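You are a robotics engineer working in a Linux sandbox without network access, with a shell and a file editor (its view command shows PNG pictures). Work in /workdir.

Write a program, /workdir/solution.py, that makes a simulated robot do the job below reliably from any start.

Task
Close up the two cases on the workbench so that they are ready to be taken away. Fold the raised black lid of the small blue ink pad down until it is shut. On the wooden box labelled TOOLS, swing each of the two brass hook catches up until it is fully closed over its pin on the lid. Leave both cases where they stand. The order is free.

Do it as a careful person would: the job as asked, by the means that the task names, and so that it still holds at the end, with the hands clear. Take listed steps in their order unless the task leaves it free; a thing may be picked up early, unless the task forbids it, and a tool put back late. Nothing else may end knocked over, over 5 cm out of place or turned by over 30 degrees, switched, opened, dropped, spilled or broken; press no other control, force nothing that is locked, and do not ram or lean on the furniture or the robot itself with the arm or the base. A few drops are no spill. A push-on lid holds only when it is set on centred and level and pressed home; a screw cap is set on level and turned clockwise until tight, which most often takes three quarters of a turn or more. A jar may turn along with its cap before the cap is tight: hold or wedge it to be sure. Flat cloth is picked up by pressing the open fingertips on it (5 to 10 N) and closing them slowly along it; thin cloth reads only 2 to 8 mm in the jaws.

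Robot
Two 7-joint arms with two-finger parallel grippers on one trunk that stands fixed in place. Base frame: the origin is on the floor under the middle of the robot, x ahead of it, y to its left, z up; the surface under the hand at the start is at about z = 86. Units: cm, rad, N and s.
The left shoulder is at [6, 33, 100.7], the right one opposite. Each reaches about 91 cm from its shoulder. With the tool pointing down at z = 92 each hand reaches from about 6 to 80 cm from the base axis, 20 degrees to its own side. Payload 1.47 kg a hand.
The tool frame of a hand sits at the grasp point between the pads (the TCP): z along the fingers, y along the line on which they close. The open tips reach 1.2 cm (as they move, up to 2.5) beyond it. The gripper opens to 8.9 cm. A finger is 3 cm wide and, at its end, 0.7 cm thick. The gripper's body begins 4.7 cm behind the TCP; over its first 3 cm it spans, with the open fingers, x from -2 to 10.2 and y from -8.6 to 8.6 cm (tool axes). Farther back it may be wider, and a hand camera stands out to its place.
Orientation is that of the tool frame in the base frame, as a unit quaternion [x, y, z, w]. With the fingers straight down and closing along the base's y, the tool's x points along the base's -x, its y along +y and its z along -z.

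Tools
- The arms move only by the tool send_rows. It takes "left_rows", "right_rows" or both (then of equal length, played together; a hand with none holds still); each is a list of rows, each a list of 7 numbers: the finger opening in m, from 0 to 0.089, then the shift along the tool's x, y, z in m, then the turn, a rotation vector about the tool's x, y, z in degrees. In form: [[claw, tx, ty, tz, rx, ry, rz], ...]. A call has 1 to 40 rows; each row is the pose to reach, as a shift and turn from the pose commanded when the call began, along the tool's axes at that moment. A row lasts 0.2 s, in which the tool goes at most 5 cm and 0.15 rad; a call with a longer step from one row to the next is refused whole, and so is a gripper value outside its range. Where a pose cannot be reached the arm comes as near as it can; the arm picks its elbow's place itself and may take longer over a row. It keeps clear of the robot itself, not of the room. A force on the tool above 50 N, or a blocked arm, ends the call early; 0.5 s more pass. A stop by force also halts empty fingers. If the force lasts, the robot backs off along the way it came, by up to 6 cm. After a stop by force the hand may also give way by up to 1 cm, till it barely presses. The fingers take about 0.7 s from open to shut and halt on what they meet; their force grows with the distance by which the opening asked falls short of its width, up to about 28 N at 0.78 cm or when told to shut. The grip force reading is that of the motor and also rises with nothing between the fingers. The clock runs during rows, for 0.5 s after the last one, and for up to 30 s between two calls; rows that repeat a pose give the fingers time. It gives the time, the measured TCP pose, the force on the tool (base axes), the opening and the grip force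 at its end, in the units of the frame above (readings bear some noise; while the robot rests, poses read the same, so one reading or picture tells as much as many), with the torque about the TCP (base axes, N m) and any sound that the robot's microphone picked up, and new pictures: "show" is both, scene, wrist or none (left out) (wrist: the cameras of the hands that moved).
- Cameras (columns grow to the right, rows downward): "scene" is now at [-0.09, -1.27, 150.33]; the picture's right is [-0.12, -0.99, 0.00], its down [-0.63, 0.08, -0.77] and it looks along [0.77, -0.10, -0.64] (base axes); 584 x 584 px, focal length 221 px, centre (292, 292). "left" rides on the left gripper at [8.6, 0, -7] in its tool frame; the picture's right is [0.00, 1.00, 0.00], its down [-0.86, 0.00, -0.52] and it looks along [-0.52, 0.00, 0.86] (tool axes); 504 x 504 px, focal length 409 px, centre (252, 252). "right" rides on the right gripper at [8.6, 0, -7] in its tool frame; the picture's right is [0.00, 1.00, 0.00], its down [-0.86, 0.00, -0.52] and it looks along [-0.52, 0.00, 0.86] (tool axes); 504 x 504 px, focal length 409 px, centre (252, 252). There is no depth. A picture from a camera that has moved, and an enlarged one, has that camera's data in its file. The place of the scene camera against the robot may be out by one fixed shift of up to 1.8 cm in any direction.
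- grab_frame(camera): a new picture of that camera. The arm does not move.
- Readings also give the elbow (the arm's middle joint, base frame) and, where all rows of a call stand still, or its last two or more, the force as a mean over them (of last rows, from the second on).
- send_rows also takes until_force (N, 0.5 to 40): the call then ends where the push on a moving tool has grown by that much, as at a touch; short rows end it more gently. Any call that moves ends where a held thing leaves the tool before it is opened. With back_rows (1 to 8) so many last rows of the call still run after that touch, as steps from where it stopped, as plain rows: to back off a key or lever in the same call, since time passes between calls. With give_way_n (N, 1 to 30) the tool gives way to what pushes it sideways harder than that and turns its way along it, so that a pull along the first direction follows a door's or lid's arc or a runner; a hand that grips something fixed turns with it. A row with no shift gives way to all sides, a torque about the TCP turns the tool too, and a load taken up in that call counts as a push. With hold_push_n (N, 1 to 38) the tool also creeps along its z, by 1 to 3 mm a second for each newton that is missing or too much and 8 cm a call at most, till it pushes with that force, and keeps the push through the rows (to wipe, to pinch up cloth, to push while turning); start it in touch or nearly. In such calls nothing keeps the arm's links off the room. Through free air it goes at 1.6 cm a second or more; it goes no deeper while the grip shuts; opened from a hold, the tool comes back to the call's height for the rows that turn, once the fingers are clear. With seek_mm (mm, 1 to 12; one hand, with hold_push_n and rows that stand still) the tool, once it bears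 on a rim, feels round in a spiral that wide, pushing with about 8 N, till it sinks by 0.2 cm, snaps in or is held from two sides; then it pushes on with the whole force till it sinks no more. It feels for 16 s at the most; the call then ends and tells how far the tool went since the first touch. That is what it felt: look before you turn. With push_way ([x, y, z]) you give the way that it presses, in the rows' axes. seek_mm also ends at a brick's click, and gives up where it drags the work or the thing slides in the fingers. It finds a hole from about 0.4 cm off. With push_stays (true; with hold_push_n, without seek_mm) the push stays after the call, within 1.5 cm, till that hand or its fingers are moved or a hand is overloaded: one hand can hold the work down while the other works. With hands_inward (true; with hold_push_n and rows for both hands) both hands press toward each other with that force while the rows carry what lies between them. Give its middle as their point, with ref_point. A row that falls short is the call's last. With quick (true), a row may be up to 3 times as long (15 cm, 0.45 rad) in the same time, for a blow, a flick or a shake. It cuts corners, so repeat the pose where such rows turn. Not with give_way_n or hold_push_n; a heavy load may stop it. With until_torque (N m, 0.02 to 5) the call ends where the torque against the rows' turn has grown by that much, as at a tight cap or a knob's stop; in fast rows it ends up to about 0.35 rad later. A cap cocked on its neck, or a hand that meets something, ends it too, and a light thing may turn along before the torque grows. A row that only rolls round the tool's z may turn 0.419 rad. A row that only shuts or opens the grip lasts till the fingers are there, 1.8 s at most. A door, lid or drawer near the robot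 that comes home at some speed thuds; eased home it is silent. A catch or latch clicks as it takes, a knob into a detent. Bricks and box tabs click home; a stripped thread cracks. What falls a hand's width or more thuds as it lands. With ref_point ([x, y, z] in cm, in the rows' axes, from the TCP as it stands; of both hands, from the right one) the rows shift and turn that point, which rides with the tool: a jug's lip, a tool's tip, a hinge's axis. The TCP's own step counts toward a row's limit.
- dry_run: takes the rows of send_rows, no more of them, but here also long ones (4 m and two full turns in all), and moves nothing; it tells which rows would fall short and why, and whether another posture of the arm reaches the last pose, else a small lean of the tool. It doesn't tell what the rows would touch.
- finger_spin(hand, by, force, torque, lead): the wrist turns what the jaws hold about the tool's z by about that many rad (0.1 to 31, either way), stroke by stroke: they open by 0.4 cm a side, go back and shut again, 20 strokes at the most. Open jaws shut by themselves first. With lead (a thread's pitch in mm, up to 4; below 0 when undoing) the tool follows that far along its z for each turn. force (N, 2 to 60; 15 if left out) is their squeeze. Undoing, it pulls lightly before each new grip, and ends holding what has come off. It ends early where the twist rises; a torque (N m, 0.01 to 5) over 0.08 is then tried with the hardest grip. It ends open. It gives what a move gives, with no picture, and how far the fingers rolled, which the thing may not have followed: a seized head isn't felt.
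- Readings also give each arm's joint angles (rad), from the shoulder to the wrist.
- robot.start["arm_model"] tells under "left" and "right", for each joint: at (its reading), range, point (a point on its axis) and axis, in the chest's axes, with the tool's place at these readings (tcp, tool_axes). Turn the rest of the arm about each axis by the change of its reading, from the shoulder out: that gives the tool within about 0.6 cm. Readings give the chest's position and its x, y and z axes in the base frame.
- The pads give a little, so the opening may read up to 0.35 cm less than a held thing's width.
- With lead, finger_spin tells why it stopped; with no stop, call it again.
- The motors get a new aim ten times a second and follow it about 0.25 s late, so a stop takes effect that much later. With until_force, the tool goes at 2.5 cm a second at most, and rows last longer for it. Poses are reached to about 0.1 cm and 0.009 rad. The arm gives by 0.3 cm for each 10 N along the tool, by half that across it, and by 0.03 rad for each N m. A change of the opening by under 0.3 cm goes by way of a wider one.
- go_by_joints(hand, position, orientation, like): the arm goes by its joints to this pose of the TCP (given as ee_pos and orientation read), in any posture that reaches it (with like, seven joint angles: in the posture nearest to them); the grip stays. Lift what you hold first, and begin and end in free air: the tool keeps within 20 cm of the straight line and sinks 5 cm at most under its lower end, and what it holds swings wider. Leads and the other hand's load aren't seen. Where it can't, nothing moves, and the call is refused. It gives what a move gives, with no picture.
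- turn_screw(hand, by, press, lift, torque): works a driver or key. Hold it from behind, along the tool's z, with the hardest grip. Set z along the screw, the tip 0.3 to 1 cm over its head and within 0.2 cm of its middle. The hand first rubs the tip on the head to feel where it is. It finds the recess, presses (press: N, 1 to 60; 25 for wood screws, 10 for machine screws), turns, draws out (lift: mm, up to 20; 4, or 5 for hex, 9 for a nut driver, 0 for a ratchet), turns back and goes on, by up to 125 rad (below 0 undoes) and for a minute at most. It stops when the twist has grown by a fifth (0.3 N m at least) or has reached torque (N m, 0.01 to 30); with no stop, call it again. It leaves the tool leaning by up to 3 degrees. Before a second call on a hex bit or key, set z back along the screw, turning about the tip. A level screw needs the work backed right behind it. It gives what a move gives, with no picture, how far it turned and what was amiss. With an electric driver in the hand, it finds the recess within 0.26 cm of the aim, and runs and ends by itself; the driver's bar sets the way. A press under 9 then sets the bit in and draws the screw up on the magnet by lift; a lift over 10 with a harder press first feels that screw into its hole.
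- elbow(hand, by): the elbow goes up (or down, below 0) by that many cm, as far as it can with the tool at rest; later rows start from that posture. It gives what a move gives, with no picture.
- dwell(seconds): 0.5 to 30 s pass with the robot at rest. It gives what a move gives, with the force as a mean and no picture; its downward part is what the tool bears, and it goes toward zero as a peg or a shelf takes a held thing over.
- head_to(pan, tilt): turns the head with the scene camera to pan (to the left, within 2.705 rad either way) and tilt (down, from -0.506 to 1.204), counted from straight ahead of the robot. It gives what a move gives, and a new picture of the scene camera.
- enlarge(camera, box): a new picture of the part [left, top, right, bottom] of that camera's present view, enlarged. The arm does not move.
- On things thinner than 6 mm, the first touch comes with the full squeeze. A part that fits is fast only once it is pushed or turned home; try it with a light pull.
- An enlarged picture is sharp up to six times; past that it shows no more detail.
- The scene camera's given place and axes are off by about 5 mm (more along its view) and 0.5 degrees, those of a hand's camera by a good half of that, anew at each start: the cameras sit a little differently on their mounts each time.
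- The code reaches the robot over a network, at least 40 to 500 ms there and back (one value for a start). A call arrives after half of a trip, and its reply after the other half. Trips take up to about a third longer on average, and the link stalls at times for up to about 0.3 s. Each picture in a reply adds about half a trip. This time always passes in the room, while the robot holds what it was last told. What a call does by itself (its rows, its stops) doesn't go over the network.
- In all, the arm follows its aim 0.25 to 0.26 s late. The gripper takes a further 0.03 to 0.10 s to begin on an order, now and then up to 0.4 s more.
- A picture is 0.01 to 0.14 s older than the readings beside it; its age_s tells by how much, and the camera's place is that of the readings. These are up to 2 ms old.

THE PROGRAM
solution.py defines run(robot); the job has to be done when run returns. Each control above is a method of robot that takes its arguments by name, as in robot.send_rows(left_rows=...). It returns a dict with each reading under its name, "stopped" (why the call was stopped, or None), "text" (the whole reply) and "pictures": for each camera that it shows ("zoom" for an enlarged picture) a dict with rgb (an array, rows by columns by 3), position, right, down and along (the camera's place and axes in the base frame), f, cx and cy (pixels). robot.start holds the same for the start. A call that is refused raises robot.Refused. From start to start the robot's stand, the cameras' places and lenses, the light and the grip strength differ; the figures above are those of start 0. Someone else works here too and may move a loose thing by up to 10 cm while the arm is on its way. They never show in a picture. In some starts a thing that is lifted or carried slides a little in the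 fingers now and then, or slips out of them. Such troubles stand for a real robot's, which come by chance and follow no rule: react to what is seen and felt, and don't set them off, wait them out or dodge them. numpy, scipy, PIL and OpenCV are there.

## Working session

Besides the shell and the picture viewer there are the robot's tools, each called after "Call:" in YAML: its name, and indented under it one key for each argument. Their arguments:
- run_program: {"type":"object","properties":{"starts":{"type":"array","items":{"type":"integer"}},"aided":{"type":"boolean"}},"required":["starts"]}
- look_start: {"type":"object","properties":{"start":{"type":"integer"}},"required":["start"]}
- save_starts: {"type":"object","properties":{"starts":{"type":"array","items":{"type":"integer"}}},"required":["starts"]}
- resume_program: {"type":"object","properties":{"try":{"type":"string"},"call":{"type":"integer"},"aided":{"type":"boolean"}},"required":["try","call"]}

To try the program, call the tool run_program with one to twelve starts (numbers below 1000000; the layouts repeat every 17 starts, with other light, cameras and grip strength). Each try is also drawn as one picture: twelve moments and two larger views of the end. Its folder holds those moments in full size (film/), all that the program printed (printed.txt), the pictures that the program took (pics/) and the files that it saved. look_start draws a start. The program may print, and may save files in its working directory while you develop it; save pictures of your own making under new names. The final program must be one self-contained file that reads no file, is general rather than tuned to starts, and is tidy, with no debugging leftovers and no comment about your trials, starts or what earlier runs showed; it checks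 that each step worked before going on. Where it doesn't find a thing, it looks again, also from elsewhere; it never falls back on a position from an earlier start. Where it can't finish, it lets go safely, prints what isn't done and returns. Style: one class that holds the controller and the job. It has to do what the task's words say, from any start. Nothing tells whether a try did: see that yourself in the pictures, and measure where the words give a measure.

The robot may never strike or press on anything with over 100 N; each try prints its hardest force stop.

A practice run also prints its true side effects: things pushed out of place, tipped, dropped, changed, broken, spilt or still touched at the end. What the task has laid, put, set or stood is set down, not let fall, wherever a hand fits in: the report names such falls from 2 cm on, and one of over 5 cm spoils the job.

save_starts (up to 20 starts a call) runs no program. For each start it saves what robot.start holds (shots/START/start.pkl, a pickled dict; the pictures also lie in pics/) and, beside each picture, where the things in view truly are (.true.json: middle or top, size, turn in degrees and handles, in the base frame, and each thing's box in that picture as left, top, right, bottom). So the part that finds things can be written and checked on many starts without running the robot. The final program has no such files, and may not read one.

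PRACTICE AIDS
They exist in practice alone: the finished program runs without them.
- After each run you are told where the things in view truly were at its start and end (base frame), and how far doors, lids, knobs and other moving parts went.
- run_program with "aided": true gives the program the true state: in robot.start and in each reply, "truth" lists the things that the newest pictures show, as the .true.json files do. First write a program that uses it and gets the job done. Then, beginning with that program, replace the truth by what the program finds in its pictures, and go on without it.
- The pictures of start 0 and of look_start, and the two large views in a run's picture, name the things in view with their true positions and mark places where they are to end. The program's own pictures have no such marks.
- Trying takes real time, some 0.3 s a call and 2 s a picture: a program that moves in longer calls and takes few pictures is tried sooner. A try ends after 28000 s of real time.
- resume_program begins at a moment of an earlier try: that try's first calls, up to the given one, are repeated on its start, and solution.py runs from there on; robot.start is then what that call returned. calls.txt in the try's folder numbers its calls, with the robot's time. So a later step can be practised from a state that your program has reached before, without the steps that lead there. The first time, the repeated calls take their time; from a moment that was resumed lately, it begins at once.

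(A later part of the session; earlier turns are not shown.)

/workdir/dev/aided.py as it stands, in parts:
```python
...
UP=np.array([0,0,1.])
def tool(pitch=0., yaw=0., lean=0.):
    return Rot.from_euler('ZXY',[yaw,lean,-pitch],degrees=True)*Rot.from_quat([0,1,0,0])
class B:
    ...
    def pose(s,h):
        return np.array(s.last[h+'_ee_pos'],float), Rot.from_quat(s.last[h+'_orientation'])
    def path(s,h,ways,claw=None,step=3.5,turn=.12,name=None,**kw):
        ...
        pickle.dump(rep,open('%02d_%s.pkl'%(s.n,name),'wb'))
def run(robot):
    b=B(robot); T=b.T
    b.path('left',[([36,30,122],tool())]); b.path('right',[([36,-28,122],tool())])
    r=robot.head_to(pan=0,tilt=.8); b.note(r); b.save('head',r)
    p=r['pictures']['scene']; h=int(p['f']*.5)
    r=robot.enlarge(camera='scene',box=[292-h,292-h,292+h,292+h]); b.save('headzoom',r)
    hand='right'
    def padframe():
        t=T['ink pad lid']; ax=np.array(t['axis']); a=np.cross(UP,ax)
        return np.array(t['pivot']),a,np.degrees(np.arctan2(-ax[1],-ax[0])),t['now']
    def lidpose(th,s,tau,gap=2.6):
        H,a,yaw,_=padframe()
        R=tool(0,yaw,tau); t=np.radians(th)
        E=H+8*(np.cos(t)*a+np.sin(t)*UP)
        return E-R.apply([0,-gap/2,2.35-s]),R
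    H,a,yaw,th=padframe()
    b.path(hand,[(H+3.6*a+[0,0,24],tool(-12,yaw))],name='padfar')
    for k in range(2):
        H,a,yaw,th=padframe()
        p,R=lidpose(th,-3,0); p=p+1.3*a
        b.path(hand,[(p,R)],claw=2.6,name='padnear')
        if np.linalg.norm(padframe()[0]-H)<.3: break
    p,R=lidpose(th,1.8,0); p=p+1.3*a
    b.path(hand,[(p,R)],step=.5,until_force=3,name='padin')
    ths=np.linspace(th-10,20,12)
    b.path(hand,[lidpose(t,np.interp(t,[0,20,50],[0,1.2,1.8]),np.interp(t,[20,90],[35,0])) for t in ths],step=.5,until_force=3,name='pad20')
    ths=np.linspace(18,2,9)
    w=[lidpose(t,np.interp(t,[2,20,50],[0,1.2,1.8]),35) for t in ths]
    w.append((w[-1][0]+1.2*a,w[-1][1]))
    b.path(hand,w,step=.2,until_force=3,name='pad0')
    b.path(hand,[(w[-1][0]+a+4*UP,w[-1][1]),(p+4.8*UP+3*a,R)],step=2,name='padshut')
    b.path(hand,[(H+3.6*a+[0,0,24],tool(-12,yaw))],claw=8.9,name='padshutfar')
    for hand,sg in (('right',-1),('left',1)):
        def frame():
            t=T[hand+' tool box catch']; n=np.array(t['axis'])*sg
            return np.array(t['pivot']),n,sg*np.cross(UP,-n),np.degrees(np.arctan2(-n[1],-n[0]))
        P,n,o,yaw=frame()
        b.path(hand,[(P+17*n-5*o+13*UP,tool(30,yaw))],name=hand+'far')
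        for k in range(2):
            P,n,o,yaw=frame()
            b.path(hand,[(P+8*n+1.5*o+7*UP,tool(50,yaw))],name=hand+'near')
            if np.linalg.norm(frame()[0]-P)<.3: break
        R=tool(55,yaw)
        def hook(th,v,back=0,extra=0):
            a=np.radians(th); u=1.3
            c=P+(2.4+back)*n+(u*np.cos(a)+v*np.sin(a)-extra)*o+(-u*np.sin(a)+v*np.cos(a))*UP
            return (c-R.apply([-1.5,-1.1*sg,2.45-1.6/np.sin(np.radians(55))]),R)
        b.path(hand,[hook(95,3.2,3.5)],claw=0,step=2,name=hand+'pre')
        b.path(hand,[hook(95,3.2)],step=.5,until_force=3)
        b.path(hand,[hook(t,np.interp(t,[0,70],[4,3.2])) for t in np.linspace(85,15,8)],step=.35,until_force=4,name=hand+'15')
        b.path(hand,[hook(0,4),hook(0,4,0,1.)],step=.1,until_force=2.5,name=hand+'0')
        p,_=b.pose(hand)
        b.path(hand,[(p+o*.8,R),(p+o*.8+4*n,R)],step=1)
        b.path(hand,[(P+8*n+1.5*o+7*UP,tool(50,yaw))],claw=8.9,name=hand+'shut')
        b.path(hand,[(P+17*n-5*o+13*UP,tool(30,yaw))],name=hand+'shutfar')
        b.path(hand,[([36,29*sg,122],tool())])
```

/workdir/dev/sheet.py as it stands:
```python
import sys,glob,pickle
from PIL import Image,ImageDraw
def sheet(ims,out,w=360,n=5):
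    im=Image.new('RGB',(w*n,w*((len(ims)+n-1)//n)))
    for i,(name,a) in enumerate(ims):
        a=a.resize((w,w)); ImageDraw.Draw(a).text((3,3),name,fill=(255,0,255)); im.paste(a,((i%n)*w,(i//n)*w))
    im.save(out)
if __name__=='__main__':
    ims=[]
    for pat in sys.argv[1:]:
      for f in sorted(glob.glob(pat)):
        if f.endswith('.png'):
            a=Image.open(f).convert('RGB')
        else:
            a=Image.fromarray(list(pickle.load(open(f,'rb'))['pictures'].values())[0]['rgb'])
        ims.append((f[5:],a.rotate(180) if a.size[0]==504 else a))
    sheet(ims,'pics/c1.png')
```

```bash
cd /workdir; python3 - <<'EOF'
s=open('dev/aided.py').read()
s=s[:s.index('def run(robot)')]+'''
def run(robot):
    b=B(robot); T=b.T; hand='right'; b.claw['right']=2.6
    H=np.array([42,8.7,87.6]); a=np.array([0,-1.,0])
    def lidpose(th,s,tau,gap=2.6):
        R=tool(0,0,tau); t=np.radians(th)
        E=H+8*(np.cos(t)*a+np.sin(t)*UP)
        return E-R.apply([0,-gap/2,2.35-s]),R
    for ths in (np.linspace(90,20,17),np.linspace(18,10,6),np.linspace(9,6,4),np.linspace(5,3,3),np.linspace(2,0,3),np.linspace(-1,-3,3)):
        w=[lidpose(t,np.interp(t,[0,20,50],[.95,1.6,1.8]),np.interp(t,[25,90],[40,0])) for t in ths]
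        b.path(hand,w,step=2,until_force=3,name='down%d'%ths[-1])
        print(T['ink pad']['centre'])
    p,R=b.pose(hand)
    b.path(hand,[(p+1.5*a,R)],step=.3,name='out')
    b.path(hand,[(p+3*a+5*UP,R),([42,-8,92],tool())],step=2)
    b.path(hand,[([42,-8,87],tool())],step=.2,until_force=3,name='touch'); print(b.last['right_ee_pos'],b.last['right_finger_gap'])
    b.path(hand,[([42,-8,95],tool())])
'''
open('solution.py','w').write(s)
EOF
```

```text
(no output)
```

Call:
resume_program:
  try: "runs/006_start1"
  call: 7
  aided: true

```text
start 1: the program ran to its end; ended at 43 s after 10 calls; force stops 0; side effects: none; picture: runs/009_start1/film.png
truly, at the start (base frame, cm): ink pad lid middle [42.0, 9.5, 91.5], turned to 100.2 degrees (shut 0.0, open 150.0); left tool box catch middle [57.7, 22.0, 99.6], turned to 70.0 degrees (shut 0.0, open 70.0); right tool box catch middle [57.7, -8.1, 99.6], turned to 70.0 degrees (shut 0.0, open 70.0); ink pad middle [42.0, 5.0, 86.8], turned 0.0 degrees; tool box lid middle [67.9, 7.0, 103.5], turned to -0.0 degrees (shut 0.0, open 105.0); tool box middle [68.4, 7.0, 94.5], turned -90.0 degrees
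truly, at the end (base frame, cm): ink pad lid middle [42.0, 5.0, 87.7], turned to -0.0 degrees (shut 0.0, open 150.0); left tool box catch middle [57.7, 22.0, 99.6], turned to 70.0 degrees (shut 0.0, open 70.0); ink pad middle [42.0, 5.2, 86.8], turned 0.0 degrees; tool box middle [68.4, 7.0, 94.5], turned -90.0 degrees; tool box lid middle [67.9, 7.0, 103.5], turned to -0.0 degrees (shut 0.0, open 105.0)
truly, parts that move: ink pad lid turns from 0 (shut) to 150 (open) degrees: 100.2 at the start, -0 to 100.2 on the way, -0 at the end; left tool box catch turns from 0 (shut) to 70 (open) degrees: 70 at the start, 70 to 70 on the way, 70 at the end; right tool box catch turns from 0 (shut) to 70 (open) degrees: 70 at the start, 70 to 70 on the way, 70 at the end; tool box lid turns from 0 (shut) to 105 (open) degrees: -0 at the start, -0 to -0 on the way, -0 at the end
right down20 17 goal [42.    1.7  91.75] err [ 0.06 -0.01  0.14] 0.007 F [0.6, 0.0, 0.0] stop  t 20.9 q [-0.967, 0.73, 1.581, 2.433, -0.36, 0.346, -2.354] elb [21.45, -46.41, 122.4]  [19.5, 70.0, 70.0, -0.0]
[42.0, 5.1, 86.8]
right down10 6 goal [42.    1.13 90.65] err [-0.21 -0.05 -0.05] 0.005 F [0.7, -0.1, -0.8] stop  t 23.3 q [-0.967, 0.742, 1.553, 2.454, -0.372, 0.326, -2.365] elb [21.4, -46.51, 122.43]  [7.2, 70.0, 70.0, -0.0]
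[41.9, 5.1, 86.8]
right down6 4 goal [42.    0.97 90.19] err [0.06 0.   0.09] 0.008 F [0.0, -0.1, 0.1] stop  t 25.2 q [-0.953, 0.744, 1.538, 2.442, -0.377, 0.339, -2.375] elb [21.73, -46.05, 122.08]  [3.5, 70.0, 70.0, -0.0]
[42.0, 5.2, 86.8]
right down3 3 goal [42.    0.87 89.85] err [ 0.06  0.04 -0.12] 0.005 F [0.6, -0.7, 0.0] stop  t 27.0 q [-0.942, 0.738, 1.518, 2.45, -0.38, 0.318, -2.372] elb [22.01, -45.99, 122.21] THUD [-0.0, 70.0, 70.0, -0.0]
[42.0, 5.2, 86.8]
right down0 3 goal [42.    0.8  89.51] err [-0.14  0.03 -0.01] 0.009 F [0.3, 1.3, 0.1] stop  t 28.9 q [-0.948, 0.742, 1.513, 2.466, -0.389, 0.293, -2.375] elb [22.1, -46.09, 121.69]  [-0.0, 70.0, 70.0, -0.0]
[42.0, 5.2, 86.8]
right down-3 3 goal [42.    0.81 89.09] err [0.12 0.05 0.08] 0.005 F [0.5, -0.3, -0.2] stop  t 30.6 q [-0.93, 0.75, 1.494, 2.454, -0.389, 0.298, -2.379] elb [22.25, -46.21, 122.16]  [-0.0, 70.0, 70.0, -0.0]
[42.0, 5.2, 86.8]
right out 5 goal [42.12 -0.64 89.17] err [-0.01 -0.01 -0.04] 0.002 F [-0.1, -0.5, 0.8] stop  t 32.8 q [-0.997, 0.766, 1.52, 2.478, -0.401, 0.316, -2.396] elb [21.6, -47.45, 121.72]  [-0.0, 70.0, 70.0, -0.0]
right None 9 goal [42. -8. 92.] err [-0.14 -0.11  0.1 ] 0.003 F [0.1, 0.2, 1.0] stop  t 35.9 q [-1.084, 0.323, 1.766, 2.227, -0.379, 1.014, -2.241] elb [14.43, -38.21, 128.85]  [-0.0, 70.0, 70.0, -0.0]
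right touch 26 goal [42. -8. 87.] err [0.13 0.08 1.51] 0.002 F [-0.2, -0.1, 0.5] stop stopped in row 20 (r t 40.9 q [-0.901, 0.283, 1.552, 2.269, -0.365, 0.901, -2.258] elb [15.54, -36.14, 128.64]  [-0.0, 70.0, 70.0, -0.0]
[42.13, -7.92, 88.51] 2.56
right None 2 goal [42. -8. 95.] err [-0.1  -0.11  0.04] 0.004 F [-0.6, -0.1, 0.1] stop  t 42.4 q [-1.161, 0.358, 1.873, 2.18, -0.387, 1.101, -2.231] elb [14.07, -38.95, 128.7]  [-0.0, 70.0, 70.0, -0.0]
```

```bash
cd /workdir; cut -c1-100,200-280 runs/009_start1/printed.txt; python3 - <<'EOF'
import sys; sys.path.insert(0,'dev')
from sheet import *
ims=[]
for f in sorted(glob.glob('runs/009_start1/0[1-6]*.pkl')):
    a=Image.fromarray(list(pickle.load(open(f,'rb'))['pictures'].values())[0]['rgb']).rotate(180).crop((130,60,430,360)).point(lambda v:255*(v/255)**.55)
    ims.append((f,a))
sheet(ims,'pics/c1.png',600,3)
EOF
```

```text
right down20 17 goal [42.    1.7  91.75] err [ 0.06 -0.01  0.14] 0.007 F [0.6, 0.0, 0.0] stop  t 20.0, -0.0]
[42.0, 5.1, 86.8]
right down10 6 goal [42.    1.13 90.65] err [-0.21 -0.05 -0.05] 0.005 F [0.7, -0.1, -0.8] stop  t 230.0, -0.0]
[41.9, 5.1, 86.8]
right down6 4 goal [42.    0.97 90.19] err [0.06 0.   0.09] 0.008 F [0.0, -0.1, 0.1] stop  t 25.2 q  -0.0]
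[42.0, 5.2, 86.8]
right down3 3 goal [42.    0.87 89.85] err [ 0.06  0.04 -0.12] 0.005 F [0.6, -0.7, 0.0] stop  t 27.0 70.0, -0.0]
[42.0, 5.2, 86.8]
right down0 3 goal [42.    0.8  89.51] err [-0.14  0.03 -0.01] 0.009 F [0.3, 1.3, 0.1] stop  t 28.9 0, -0.0]
[42.0, 5.2, 86.8]
right down-3 3 goal [42.    0.81 89.09] err [0.12 0.05 0.08] 0.005 F [0.5, -0.3, -0.2] stop  t 30.6 , -0.0]
[42.0, 5.2, 86.8]
right out 5 goal [42.12 -0.64 89.17] err [-0.01 -0.01 -0.04] 0.002 F [-0.1, -0.5, 0.8] stop  t 32.8 , -0.0]
right None 9 goal [42. -8. 92.] err [-0.14 -0.11  0.1 ] 0.003 F [0.1, 0.2, 1.0] stop  t 35.9 q [-1.00]
right touch 26 goal [42. -8. 87.] err [0.13 0.08 1.51] 0.002 F [-0.2, -0.1, 0.5] stop stopped in row-0.0, 70.0, 70.0, -0.0]
[42.13, -7.92, 88.51] 2.56
right None 2 goal [42. -8. 95.] err [-0.1  -0.11  0.04] 0.004 F [-0.6, -0.1, 0.1] stop  t 42.4 q [-10]
```

View /workdir/pics/c1.png

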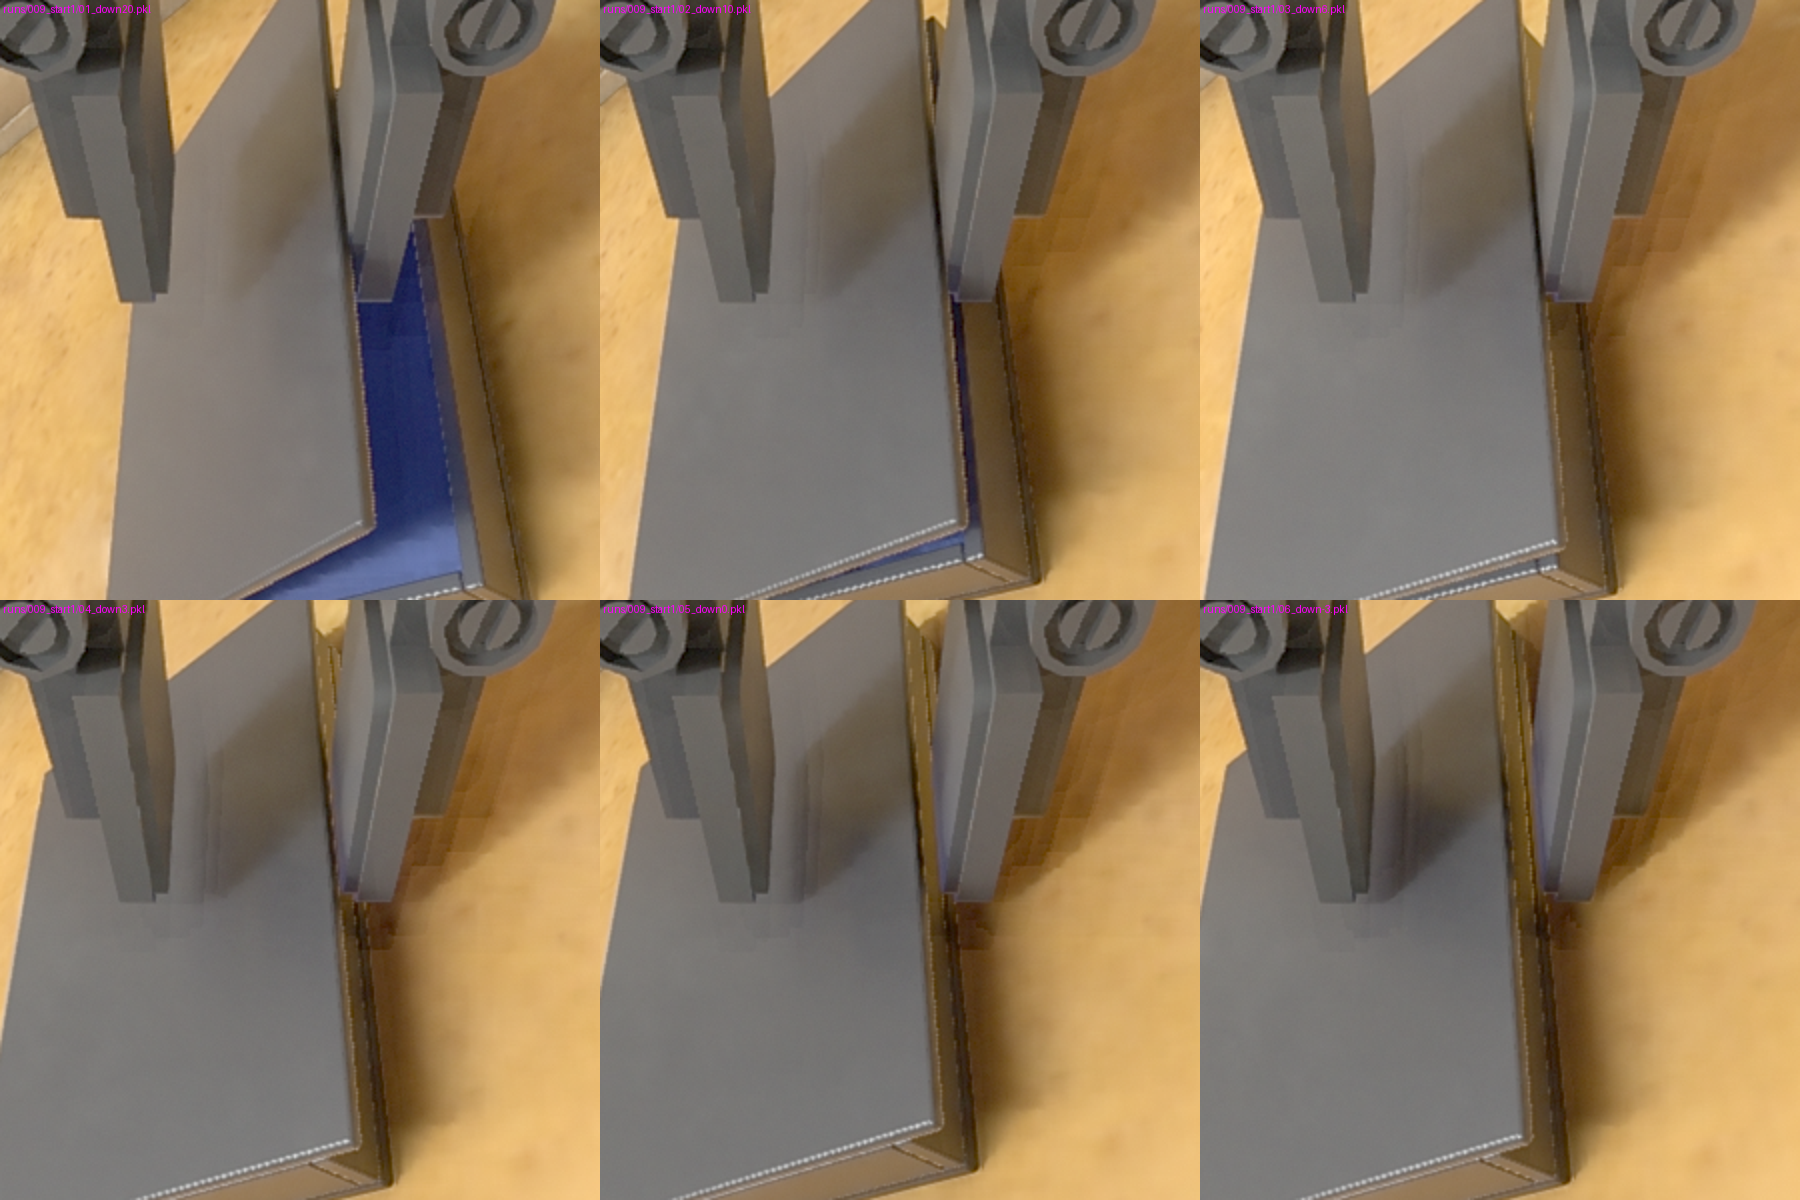

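```bash
cd /workdir; python3 - <<'EOF'
s=open('dev/aided.py').read()
i=s.index("    ths=np.linspace(th-10,20,12)"); j=s.index("    b.path(hand,[(w[-1][0]+a+4*UP")
s=s[:i]+'''    ths=np.r_[np.linspace(th-10,20,15),np.linspace(17,-1,16)]
    w=[lidpose(t,np.interp(t,[0,20,50],[1.1,1.6,1.8]),np.interp(t,[25,90],[40,0])) for t in ths]
    w+=[(w[-1][0]+k*.4*a,w[-1][1]) for k in (1,2,3,4)]
    b.path(hand,w,step=2,until_force=3,name='pad0')
'''+s[j:]
s=s.replace("b.path(hand,[hook(95,3.2,3.5)],claw=0,step=2,name=hand+'pre')","b.path(hand,[hook(95,3.2,3.5)],claw=0,step=2,until_force=3)")
s=s.replace(",name=hand+'15')",")").replace(",name=hand+'0')",")")
open('dev/aided.py','w').write(s)
EOF
cp dev/aided.py solution.py
```

```text
(no output)
```

Call:
run_program:
  starts: [2,3,4,5,6,7,8,9,10,11,12,13]
  aided: true

```text
start 2: the program ran to its end; ended at 78 s after 30 calls; force stops 0; side effects: none; picture: runs/010_start2/film.png
truly, at the start (base frame, cm): ink pad lid middle [42.0, 4.5, 91.5], turned to 100.2 degrees (shut 0.0, open 150.0); left tool box catch middle [57.7, 17.0, 99.6], turned to 70.0 degrees (shut 0.0, open 70.0); right tool box catch middle [57.7, -13.1, 99.6], turned to 70.0 degrees (shut 0.0, open 70.0); ink pad middle [42.0, 0.0, 86.8], turned 0.0 degrees; tool box lid middle [67.9, 2.0, 103.5], turned to -0.0 degrees (shut 0.0, open 105.0)
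truly, at the end (base frame, cm): ink pad lid middle [41.8, 0.2, 87.7], turned to -0.0 degrees (shut 0.0, open 150.0); left tool box catch middle [57.7, 15.2, 101.9], turned to 0.0 degrees (shut 0.0, open 70.0); right tool box catch middle [57.7, -11.2, 101.9], turned to 0.0 degrees (shut 0.0, open 70.0)
truly, parts that move: ink pad lid turns from 0 (shut) to 150 (open) degrees: 100.2 at the start, -0 to 100.2 on the way, -0 at the end; left tool box catch turns from 0 (shut) to 70 (open) degrees: 70 at the start, -0 to 70 on the way, 0 at the end; right tool box catch turns from 0 (shut) to 70 (open) degrees: 70 at the start, -0 to 70 on the way, 0 at the end; tool box lid turns from 0 (shut) to 105 (open) degrees: -0 at the start, -0 to -0 on the way, -0 at the end
0]
right rightshutfar 4 goal [ 41.4  -5.5 112.4] err [0.05 0.04 0.03] 0.005 F [0.5, -0.7, 0.0] stop  t 49.9 q [1.765, -0.541, -0.686, 2.086, -0.836, 1.314, -1.874] elb [11.65, -44.04, 127.85]  [-0.0, 70.0, 0.0, -0.0]
right None 8 goal [ 36. -29. 122.] err [ 0.    0.   -0.11] 0.007 F [0.2, -1.0, -0.6] stop  t 52.4 q [1.611, -0.817, -0.665, 1.677, -0.541, 2.087, -2.318] elb [9.62, -51.15, 123.67]  [-0.0, 70.0, 0.0]
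left leftfar 7 goal [ 41.4   9.5 112.4] err [-0.14 -0.07  0.1 ] 0.003 F [0.5, 0.0, -0.5] stop  t 54.5 q [1.112, -0.511, -0.269, 2.199, -0.574, 1.134, -2.121] elb [2.82, 42.41, 128.85]  [-0.0, 70.0, 0.0, -0.0]
left leftnear 4 goal [ 50.4  16.  106.4] err [ 0.07 -0.02  0.01] 0.006 F [-0.8, 0.8, 0.5] stop  t 56.2 q [0.871, -0.49, -0.393, 2.489, -1.171, 0.56, -1.838] elb [1.23, 41.81, 128.76]  [-0.0, 70.0, 0.0, -0.0]
left None 5 goal [51.23 18.67 96.88] err [-0.    0.15 -0.12] 0.006 F [-0.5, 0.3, -0.5] stop  t 61.0 q [0.74, -0.312, -0.435, 2.574, -1.895, 0.356, -1.141] elb [4.14, 37.75, 130.34]  [-0.0, 70.0, 0.0, -0.0]
left None 8 goal [54.73 18.67 96.88] err [ 0.04 -0.09  0.02] 0.005 F [-0.2, 0.6, 0.1] stop  t 63.4 q [0.738, -0.182, -0.464, 2.45, -1.918, 0.298, -1.115] elb [7.38, 35.14, 130.3]  [-0.0, 70.0, 0.0, -0.0]
left None 19 goal [ 54.73  17.85 101.82] err [0.02 0.03 0.04] 0.007 F [0.1, 1.8, -0.4] stop  t 68.0 q [0.717, -0.283, -0.421, 2.447, -1.585, 0.316, -1.473] elb [4.77, 36.9, 130.27]  [-0.0, 16.1, 0.0, -0.0]
left None 23 goal [ 54.73  15.9  102.46] err [-0.    1.18 -0.09] 0.005 F [0.8, 0.4, -0.8] stop stopped in row 13 (l t 71.4 q [0.764, -0.288, -0.431, 2.438, -1.566, 0.36, -1.471] elb [4.68, 37.19, 130.28]  [-0.0, -0.0, 0.0, -0.0]
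left None 5 goal [ 50.73  17.88 102.37] err [-0.03 -0.04  0.1 ] 0.005 F [-0.1, 0.5, 0.2] stop  t 73.1 q [0.747, -0.447, -0.379, 2.573, -1.539, 0.426, -1.506] elb [1.22, 40.07, 128.96]  [-0.0, 0.0, 0.0, -0.0]
left leftshut 2 goal [ 50.4  16.  106.4] err [0.1  0.04 0.02] 0.01 F [-0.6, 0.3, -0.1] stop  t 74.2 q [0.848, -0.487, -0.379, 2.489, -1.134, 0.548, -1.862] elb [1.46, 41.2, 128.79]  [-0.0, 0.0, 0.0, -0.0]
left leftshutfar 4 goal [ 41.4   9.5 112.4] err [-0.02 -0.04  0.04] 0.009 F [0.3, -0.7, -0.7] stop  t 75.9 q [1.079, -0.511, -0.244, 2.208, -0.571, 1.117, -2.128] elb [2.19, 42.3, 128.88]  [-0.0, 0.0, 0.0, -0.0]
left None 7 goal [ 36.  29. 122.] err [-0.02  0.07 -0.1 ] 0.009 F [-0.1, -0.6, -0.1] stop  t 78.2 q [1.07, -0.583, -0.532, 1.714, -0.297, 1.927, -2.632] elb [2.21, 45.3, 127.62]  [-0.0, 0.0, 0.0]

start 3: the program ran to its end; ended at 73 s after 30 calls; force stops 0; side effects: none; picture: runs/010_start3/film.png
truly, at the start (base frame, cm): ink pad lid middle [42.0, -0.5, 91.5], turned to 100.2 degrees (shut 0.0, open 150.0); left tool box catch middle [57.7, 12.1, 99.6], turned to 70.0 degrees (shut 0.0, open 70.0); right tool box catch middle [57.7, -18.1, 99.6], turned to 70.0 degrees (shut 0.0, open 70.0); ink pad middle [42.0, -5.0, 86.8], turned 0.0 degrees; tool box lid middle [67.9, -3.0, 103.5], turned to -0.0 degrees (shut 0.0, open 105.0); tool box middle [68.4, -3.0, 94.5], turned -90.0 degrees
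truly, at the end (base frame, cm): ink pad lid middle [41.9, -4.8, 87.7], turned to -0.0 degrees (shut 0.0, open 150.0); left tool box catch middle [57.7, 10.2, 101.9], turned to 0.0 degrees (shut 0.0, open 70.0); right tool box catch middle [57.7, -16.2, 101.9], turned to 0.0 degrees (shut 0.0, open 70.0); ink pad middle [41.9, -4.6, 86.8], turned 0.0 degrees
truly, parts that move: ink pad lid turns from 0 (shut) to 150 (open) degrees: 100.2 at the start, -0 to 100.2 on the way, -0 at the end; left tool box catch turns from 0 (shut) to 70 (open) degrees: 70 at the start, -0 to 70 on the way, 0 at the end; right tool box catch turns from 0 (shut) to 70 (open) degrees: 70 at the start, -0 to 70 on the way, 0 at the end; tool box lid turns from 0 (shut) to 105 (open) degrees: -0 at the start, -0 to -0 on the way, -0 at the end
.0]
right rightshutfar 4 goal [ 41.4 -10.5 112.4] err [-0.17 -0.08 -0.02] 0.006 F [0.3, -0.1, -0.8] stop  t 46.8 q [1.536, -0.648, -0.553, 2.199, -0.808, 1.29, -1.96] elb [8.36, -47.12, 126.92]  [-0.0, 70.0, 0.0, -0.0]
right None 7 goal [ 36. -29. 122.] err [ 0.08 -0.02  0.05] 0.006 F [0.0, 0.2, 1.2] stop  t 48.8 q [1.492, -0.75, -0.658, 1.681, -0.482, 2.039, -2.4] elb [7.7, -50.01, 125.12]  [-0.0, 70.0, 0.0]
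left leftfar 8 goal [ 41.4   4.5 112.4] err [-0.01  0.01 -0.02] 0.006 F [0.3, -0.3, 0.1] stop  t 51.0 q [0.792, -0.365, 0.047, 2.107, -0.421, 1.075, -2.157] elb [1.81, 36.76, 130.08]  [-0.0, 70.0, 0.0, -0.0]
left leftnear 4 goal [ 50.4  11.  106.4] err [ 0.02 -0.03  0.03] 0.003 F [-1.0, 0.0, 0.3] stop  t 52.4 q [0.532, -0.367, 0.01, 2.424, -0.979, 0.49, -1.848] elb [1.02, 36.09, 130.15]  [-0.0, 70.0, 0.0, -0.0]
left None 5 goal [51.23 13.67 96.88] err [ 0.05 -0.07  0.02] 0.006 F [0.7, 0.4, 0.6] stop  t 57.0 q [0.356, -0.218, 0.072, 2.506, -1.744, 0.339, -1.117] elb [4.49, 33.14, 130.41]  [-0.0, 70.0, 0.0, -0.0]
left None 7 goal [54.73 13.67 96.88] err [ 0.1   0.07 -0.02] 0.005 F [-0.3, 0.3, -0.2] stop  t 58.9 q [0.335, -0.108, 0.052, 2.396, -1.782, 0.319, -1.121] elb [7.73, 32.15, 130.26]  [-0.0, 70.0, 0.0, -0.0]
left None 19 goal [ 54.73  12.85 101.82] err [-0.03 -0.04 -0.01] 0.004 F [-0.6, 2.5, 0.7] stop  t 63.3 q [0.349, -0.199, 0.056, 2.389, -1.473, 0.321, -1.422] elb [4.99, 32.87, 130.21]  [-0.0, 14.8, 0.0, -0.0]
left None 22 goal [ 54.73  10.9  102.46] err [-0.03  1.21 -0.1 ] 0.006 F [0.1, 0.9, -0.2] stop stopped in row 13 (l t 66.4 q [0.361, -0.199, 0.066, 2.377, -1.424, 0.344, -1.464] elb [4.99, 32.87, 130.21]  [-0.0, -0.0, 0.0, -0.0]
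left None 5 goal [ 50.7   12.91 102.36] err [ 0.01 -0.07  0.09] 0.002 F [-0.3, 0.6, -1.1] stop  t 68.0 q [0.379, -0.339, 0.077, 2.508, -1.382, 0.354, -1.478] elb [1.48, 34.24, 129.98]  [-0.0, 0.0, 0.0, -0.0]
left leftshut 2 goal [ 50.4  11.  106.4] err [-0.01 -0.08 -0.05] 0.005 F [-0.1, 0.7, -0.4] stop  t 68.9 q [0.51, -0.365, 0.031, 2.426, -0.963, 0.485, -1.859] elb [0.91, 35.72, 129.93]  [-0.0, 0.0, 0.0, -0.0]
left leftshutfar 4 goal [ 41.4   4.5 112.4] err [-0.01  0.05  0.08] 0.007 F [-0.6, 0.4, -0.2] stop  t 70.5 q [0.761, -0.375, 0.068, 2.119, -0.405, 1.058, -2.175] elb [1.61, 36.73, 130.1]  [-0.0, 0.0, 0.0, -0.0]
left None 8 goal [ 36.  29. 122.] err [-0.1  -0.09  0.08] 0.007 F [-0.1, -0.2, 0.7] stop  t 72.6 q [0.709, -0.497, -0.346, 1.723, -0.169, 1.883, -2.787] elb [-0.05, 40.9, 128.77]  [-0.0, 0.0, 0.0]

start 4: the program ran to its end; ended at 73 s after 30 calls; force stops 0; side effects: none; picture: runs/010_start4/film.png
truly, at the start (base frame, cm): ink pad lid middle [42.0, 9.5, 91.5], turned to 100.2 degrees (shut 0.0, open 150.0); left tool box catch middle [57.7, 22.0, 99.6], turned to 70.0 degrees (shut 0.0, open 70.0); right tool box catch middle [57.7, -8.1, 99.6], turned to 70.0 degrees (shut 0.0, open 70.0); ink pad middle [42.0, 5.0, 86.8], turned 0.0 degrees; tool box lid middle [67.9, 7.0, 103.5], turned to -0.0 degrees (shut 0.0, open 105.0); tool box middle [68.4, 7.0, 94.5], turned -90.0 degrees
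truly, at the end (base frame, cm): ink pad lid middle [42.0, 4.8, 87.7], turned to -0.0 degrees (shut 0.0, open 150.0); left tool box catch middle [57.7, 20.2, 101.9], turned to 0.0 degrees (shut 0.0, open 70.0); right tool box catch middle [57.7, -6.2, 101.9], turned to 0.0 degrees (shut 0.0, open 70.0); tool box lid middle [67.9, 7.0, 103.5], turned to -0.0 degrees (shut 0.0, open 105.0); ink pad middle [42.0, 5.1, 86.8], turned 0.0 degrees
truly, parts that move: ink pad lid turns from 0 (shut) to 150 (open) degrees: 100.2 at the start, -0 to 100.2 on the way, -0 at the end; left tool box catch turns from 0 (shut) to 70 (open) degrees: 70 at the start, -0 to 70 on the way, 0 at the end; right tool box catch turns from 0 (shut) to 70 (open) degrees: 70 at the start, -0 to 70 on the way, 0 at the end; tool box lid turns from 0 (shut) to 105 (open) degrees: -0 at the start, -0 to -0 on the way, -0 at the end
utfar 4 goal [ 41.4  -0.5 112.4] err [0.06 0.17 0.06] 0.004 F [1.1, -0.8, 0.7] stop  t 46.1 q [-1.131, 0.436, 2.283, 1.962, -0.834, 1.321, -1.82] elb [13.45, -39.58, 128.48]  [-0.0, 70.0, 0.0, -0.0]
right None 9 goal [ 36. -29. 122.] err [-0.13 -0.03  0.03] 0.003 F [0.2, 0.7, 1.0] stop  t 48.5 q [-1.408, 0.881, 2.482, 1.66, -0.604, 2.154, -2.229] elb [12.44, -52.06, 122.45]  [-0.0, 70.0, 0.0, -0.0]
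left leftfar 6 goal [ 41.4  14.5 112.4] err [-0.06 -0.06  0.11] 0.007 F [-0.9, -0.2, -1.0] stop  t 50.2 q [0.71, -0.602, -0.058, 2.295, -0.391, 1.058, -2.356] elb [-3.34, 41.32, 127.65]  [-0.0, 70.0, 0.0, -0.0]
left leftnear 4 goal [ 50.4  21.  106.4] err [-0.02 -0.03 -0.05] 0.006 F [-0.4, -0.5, -0.1] stop  t 51.8 q [0.393, -0.534, -0.122, 2.597, -0.906, 0.333, -2.128] elb [-3.65, 37.57, 128.84]  [-0.0, 70.0, 0.0, -0.0]
left None 5 goal [51.23 23.67 96.88] err [ 0.19 -0.08  0.08] 0.013 F [0.0, 0.5, -0.6] stop  t 56.3 q [0.14, -0.295, -0.019, 2.539, -2.203, 0.115, -0.867] elb [2.63, 33.72, 130.17]  [-0.0, 70.0, 0.0, -0.0]
left None 7 goal [54.73 23.67 96.88] err [-0.05  0.1  -0.17] 0.007 F [0.4, -0.4, -0.9] stop  t 58.5 q [0.131, -0.178, -0.021, 2.433, -2.182, 0.117, -0.901] elb [5.83, 33.05, 130.56]  [-0.0, 70.0, 0.0, -0.0]
left None 20 goal [ 54.73  22.85 101.82] err [0.06 0.06 0.02] 0.004 F [-0.4, 1.8, -0.2] stop  t 63.0 q [-0.01, -0.286, 0.087, 2.475, -1.616, 0.045, -1.461] elb [2.95, 32.48, 130.48]  [-0.0, 16.8, 0.0, -0.0]
left None 22 goal [ 54.73  20.9  102.46] err [-0.    1.2   0.03] 0.005 F [-0.1, 1.5, 0.2] stop stopped in row 13 (l t 66.2 q [0.0, -0.298, 0.101, 2.478, -1.566, 0.063, -1.494] elb [2.11, 32.54, 130.44]  [-0.0, -0.0, 0.0, -0.0]
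left None 5 goal [ 50.73  22.9  102.49] err [-0.02 -0.15 -0.04] 0.005 F [-0.7, -0.9, 0.0] stop  t 68.0 q [0.04, -0.459, 0.059, 2.637, -1.407, 0.061, -1.658] elb [-2.04, 33.1, 129.37]  [-0.0, 0.0, 0.0, -0.0]
left leftshut 2 goal [ 50.4  21.  106.4] err [0.05 0.11 0.13] 0.003 F [0.4, -0.8, -1.0] stop  t 69.1 q [0.374, -0.534, -0.106, 2.597, -0.885, 0.325, -2.143] elb [-3.49, 37.35, 128.16]  [-0.0, 0.0, 0.0, -0.0]
left leftshutfar 4 goal [ 41.4  14.5 112.4] err [-0.09 -0.07 -0.27] 0.004 F [0.7, -0.2, 1.0] stop  t 71.2 q [0.698, -0.611, -0.049, 2.314, -0.391, 1.038, -2.36] elb [-3.32, 41.32, 127.68]  [-0.0, 0.0, 0.0, -0.0]
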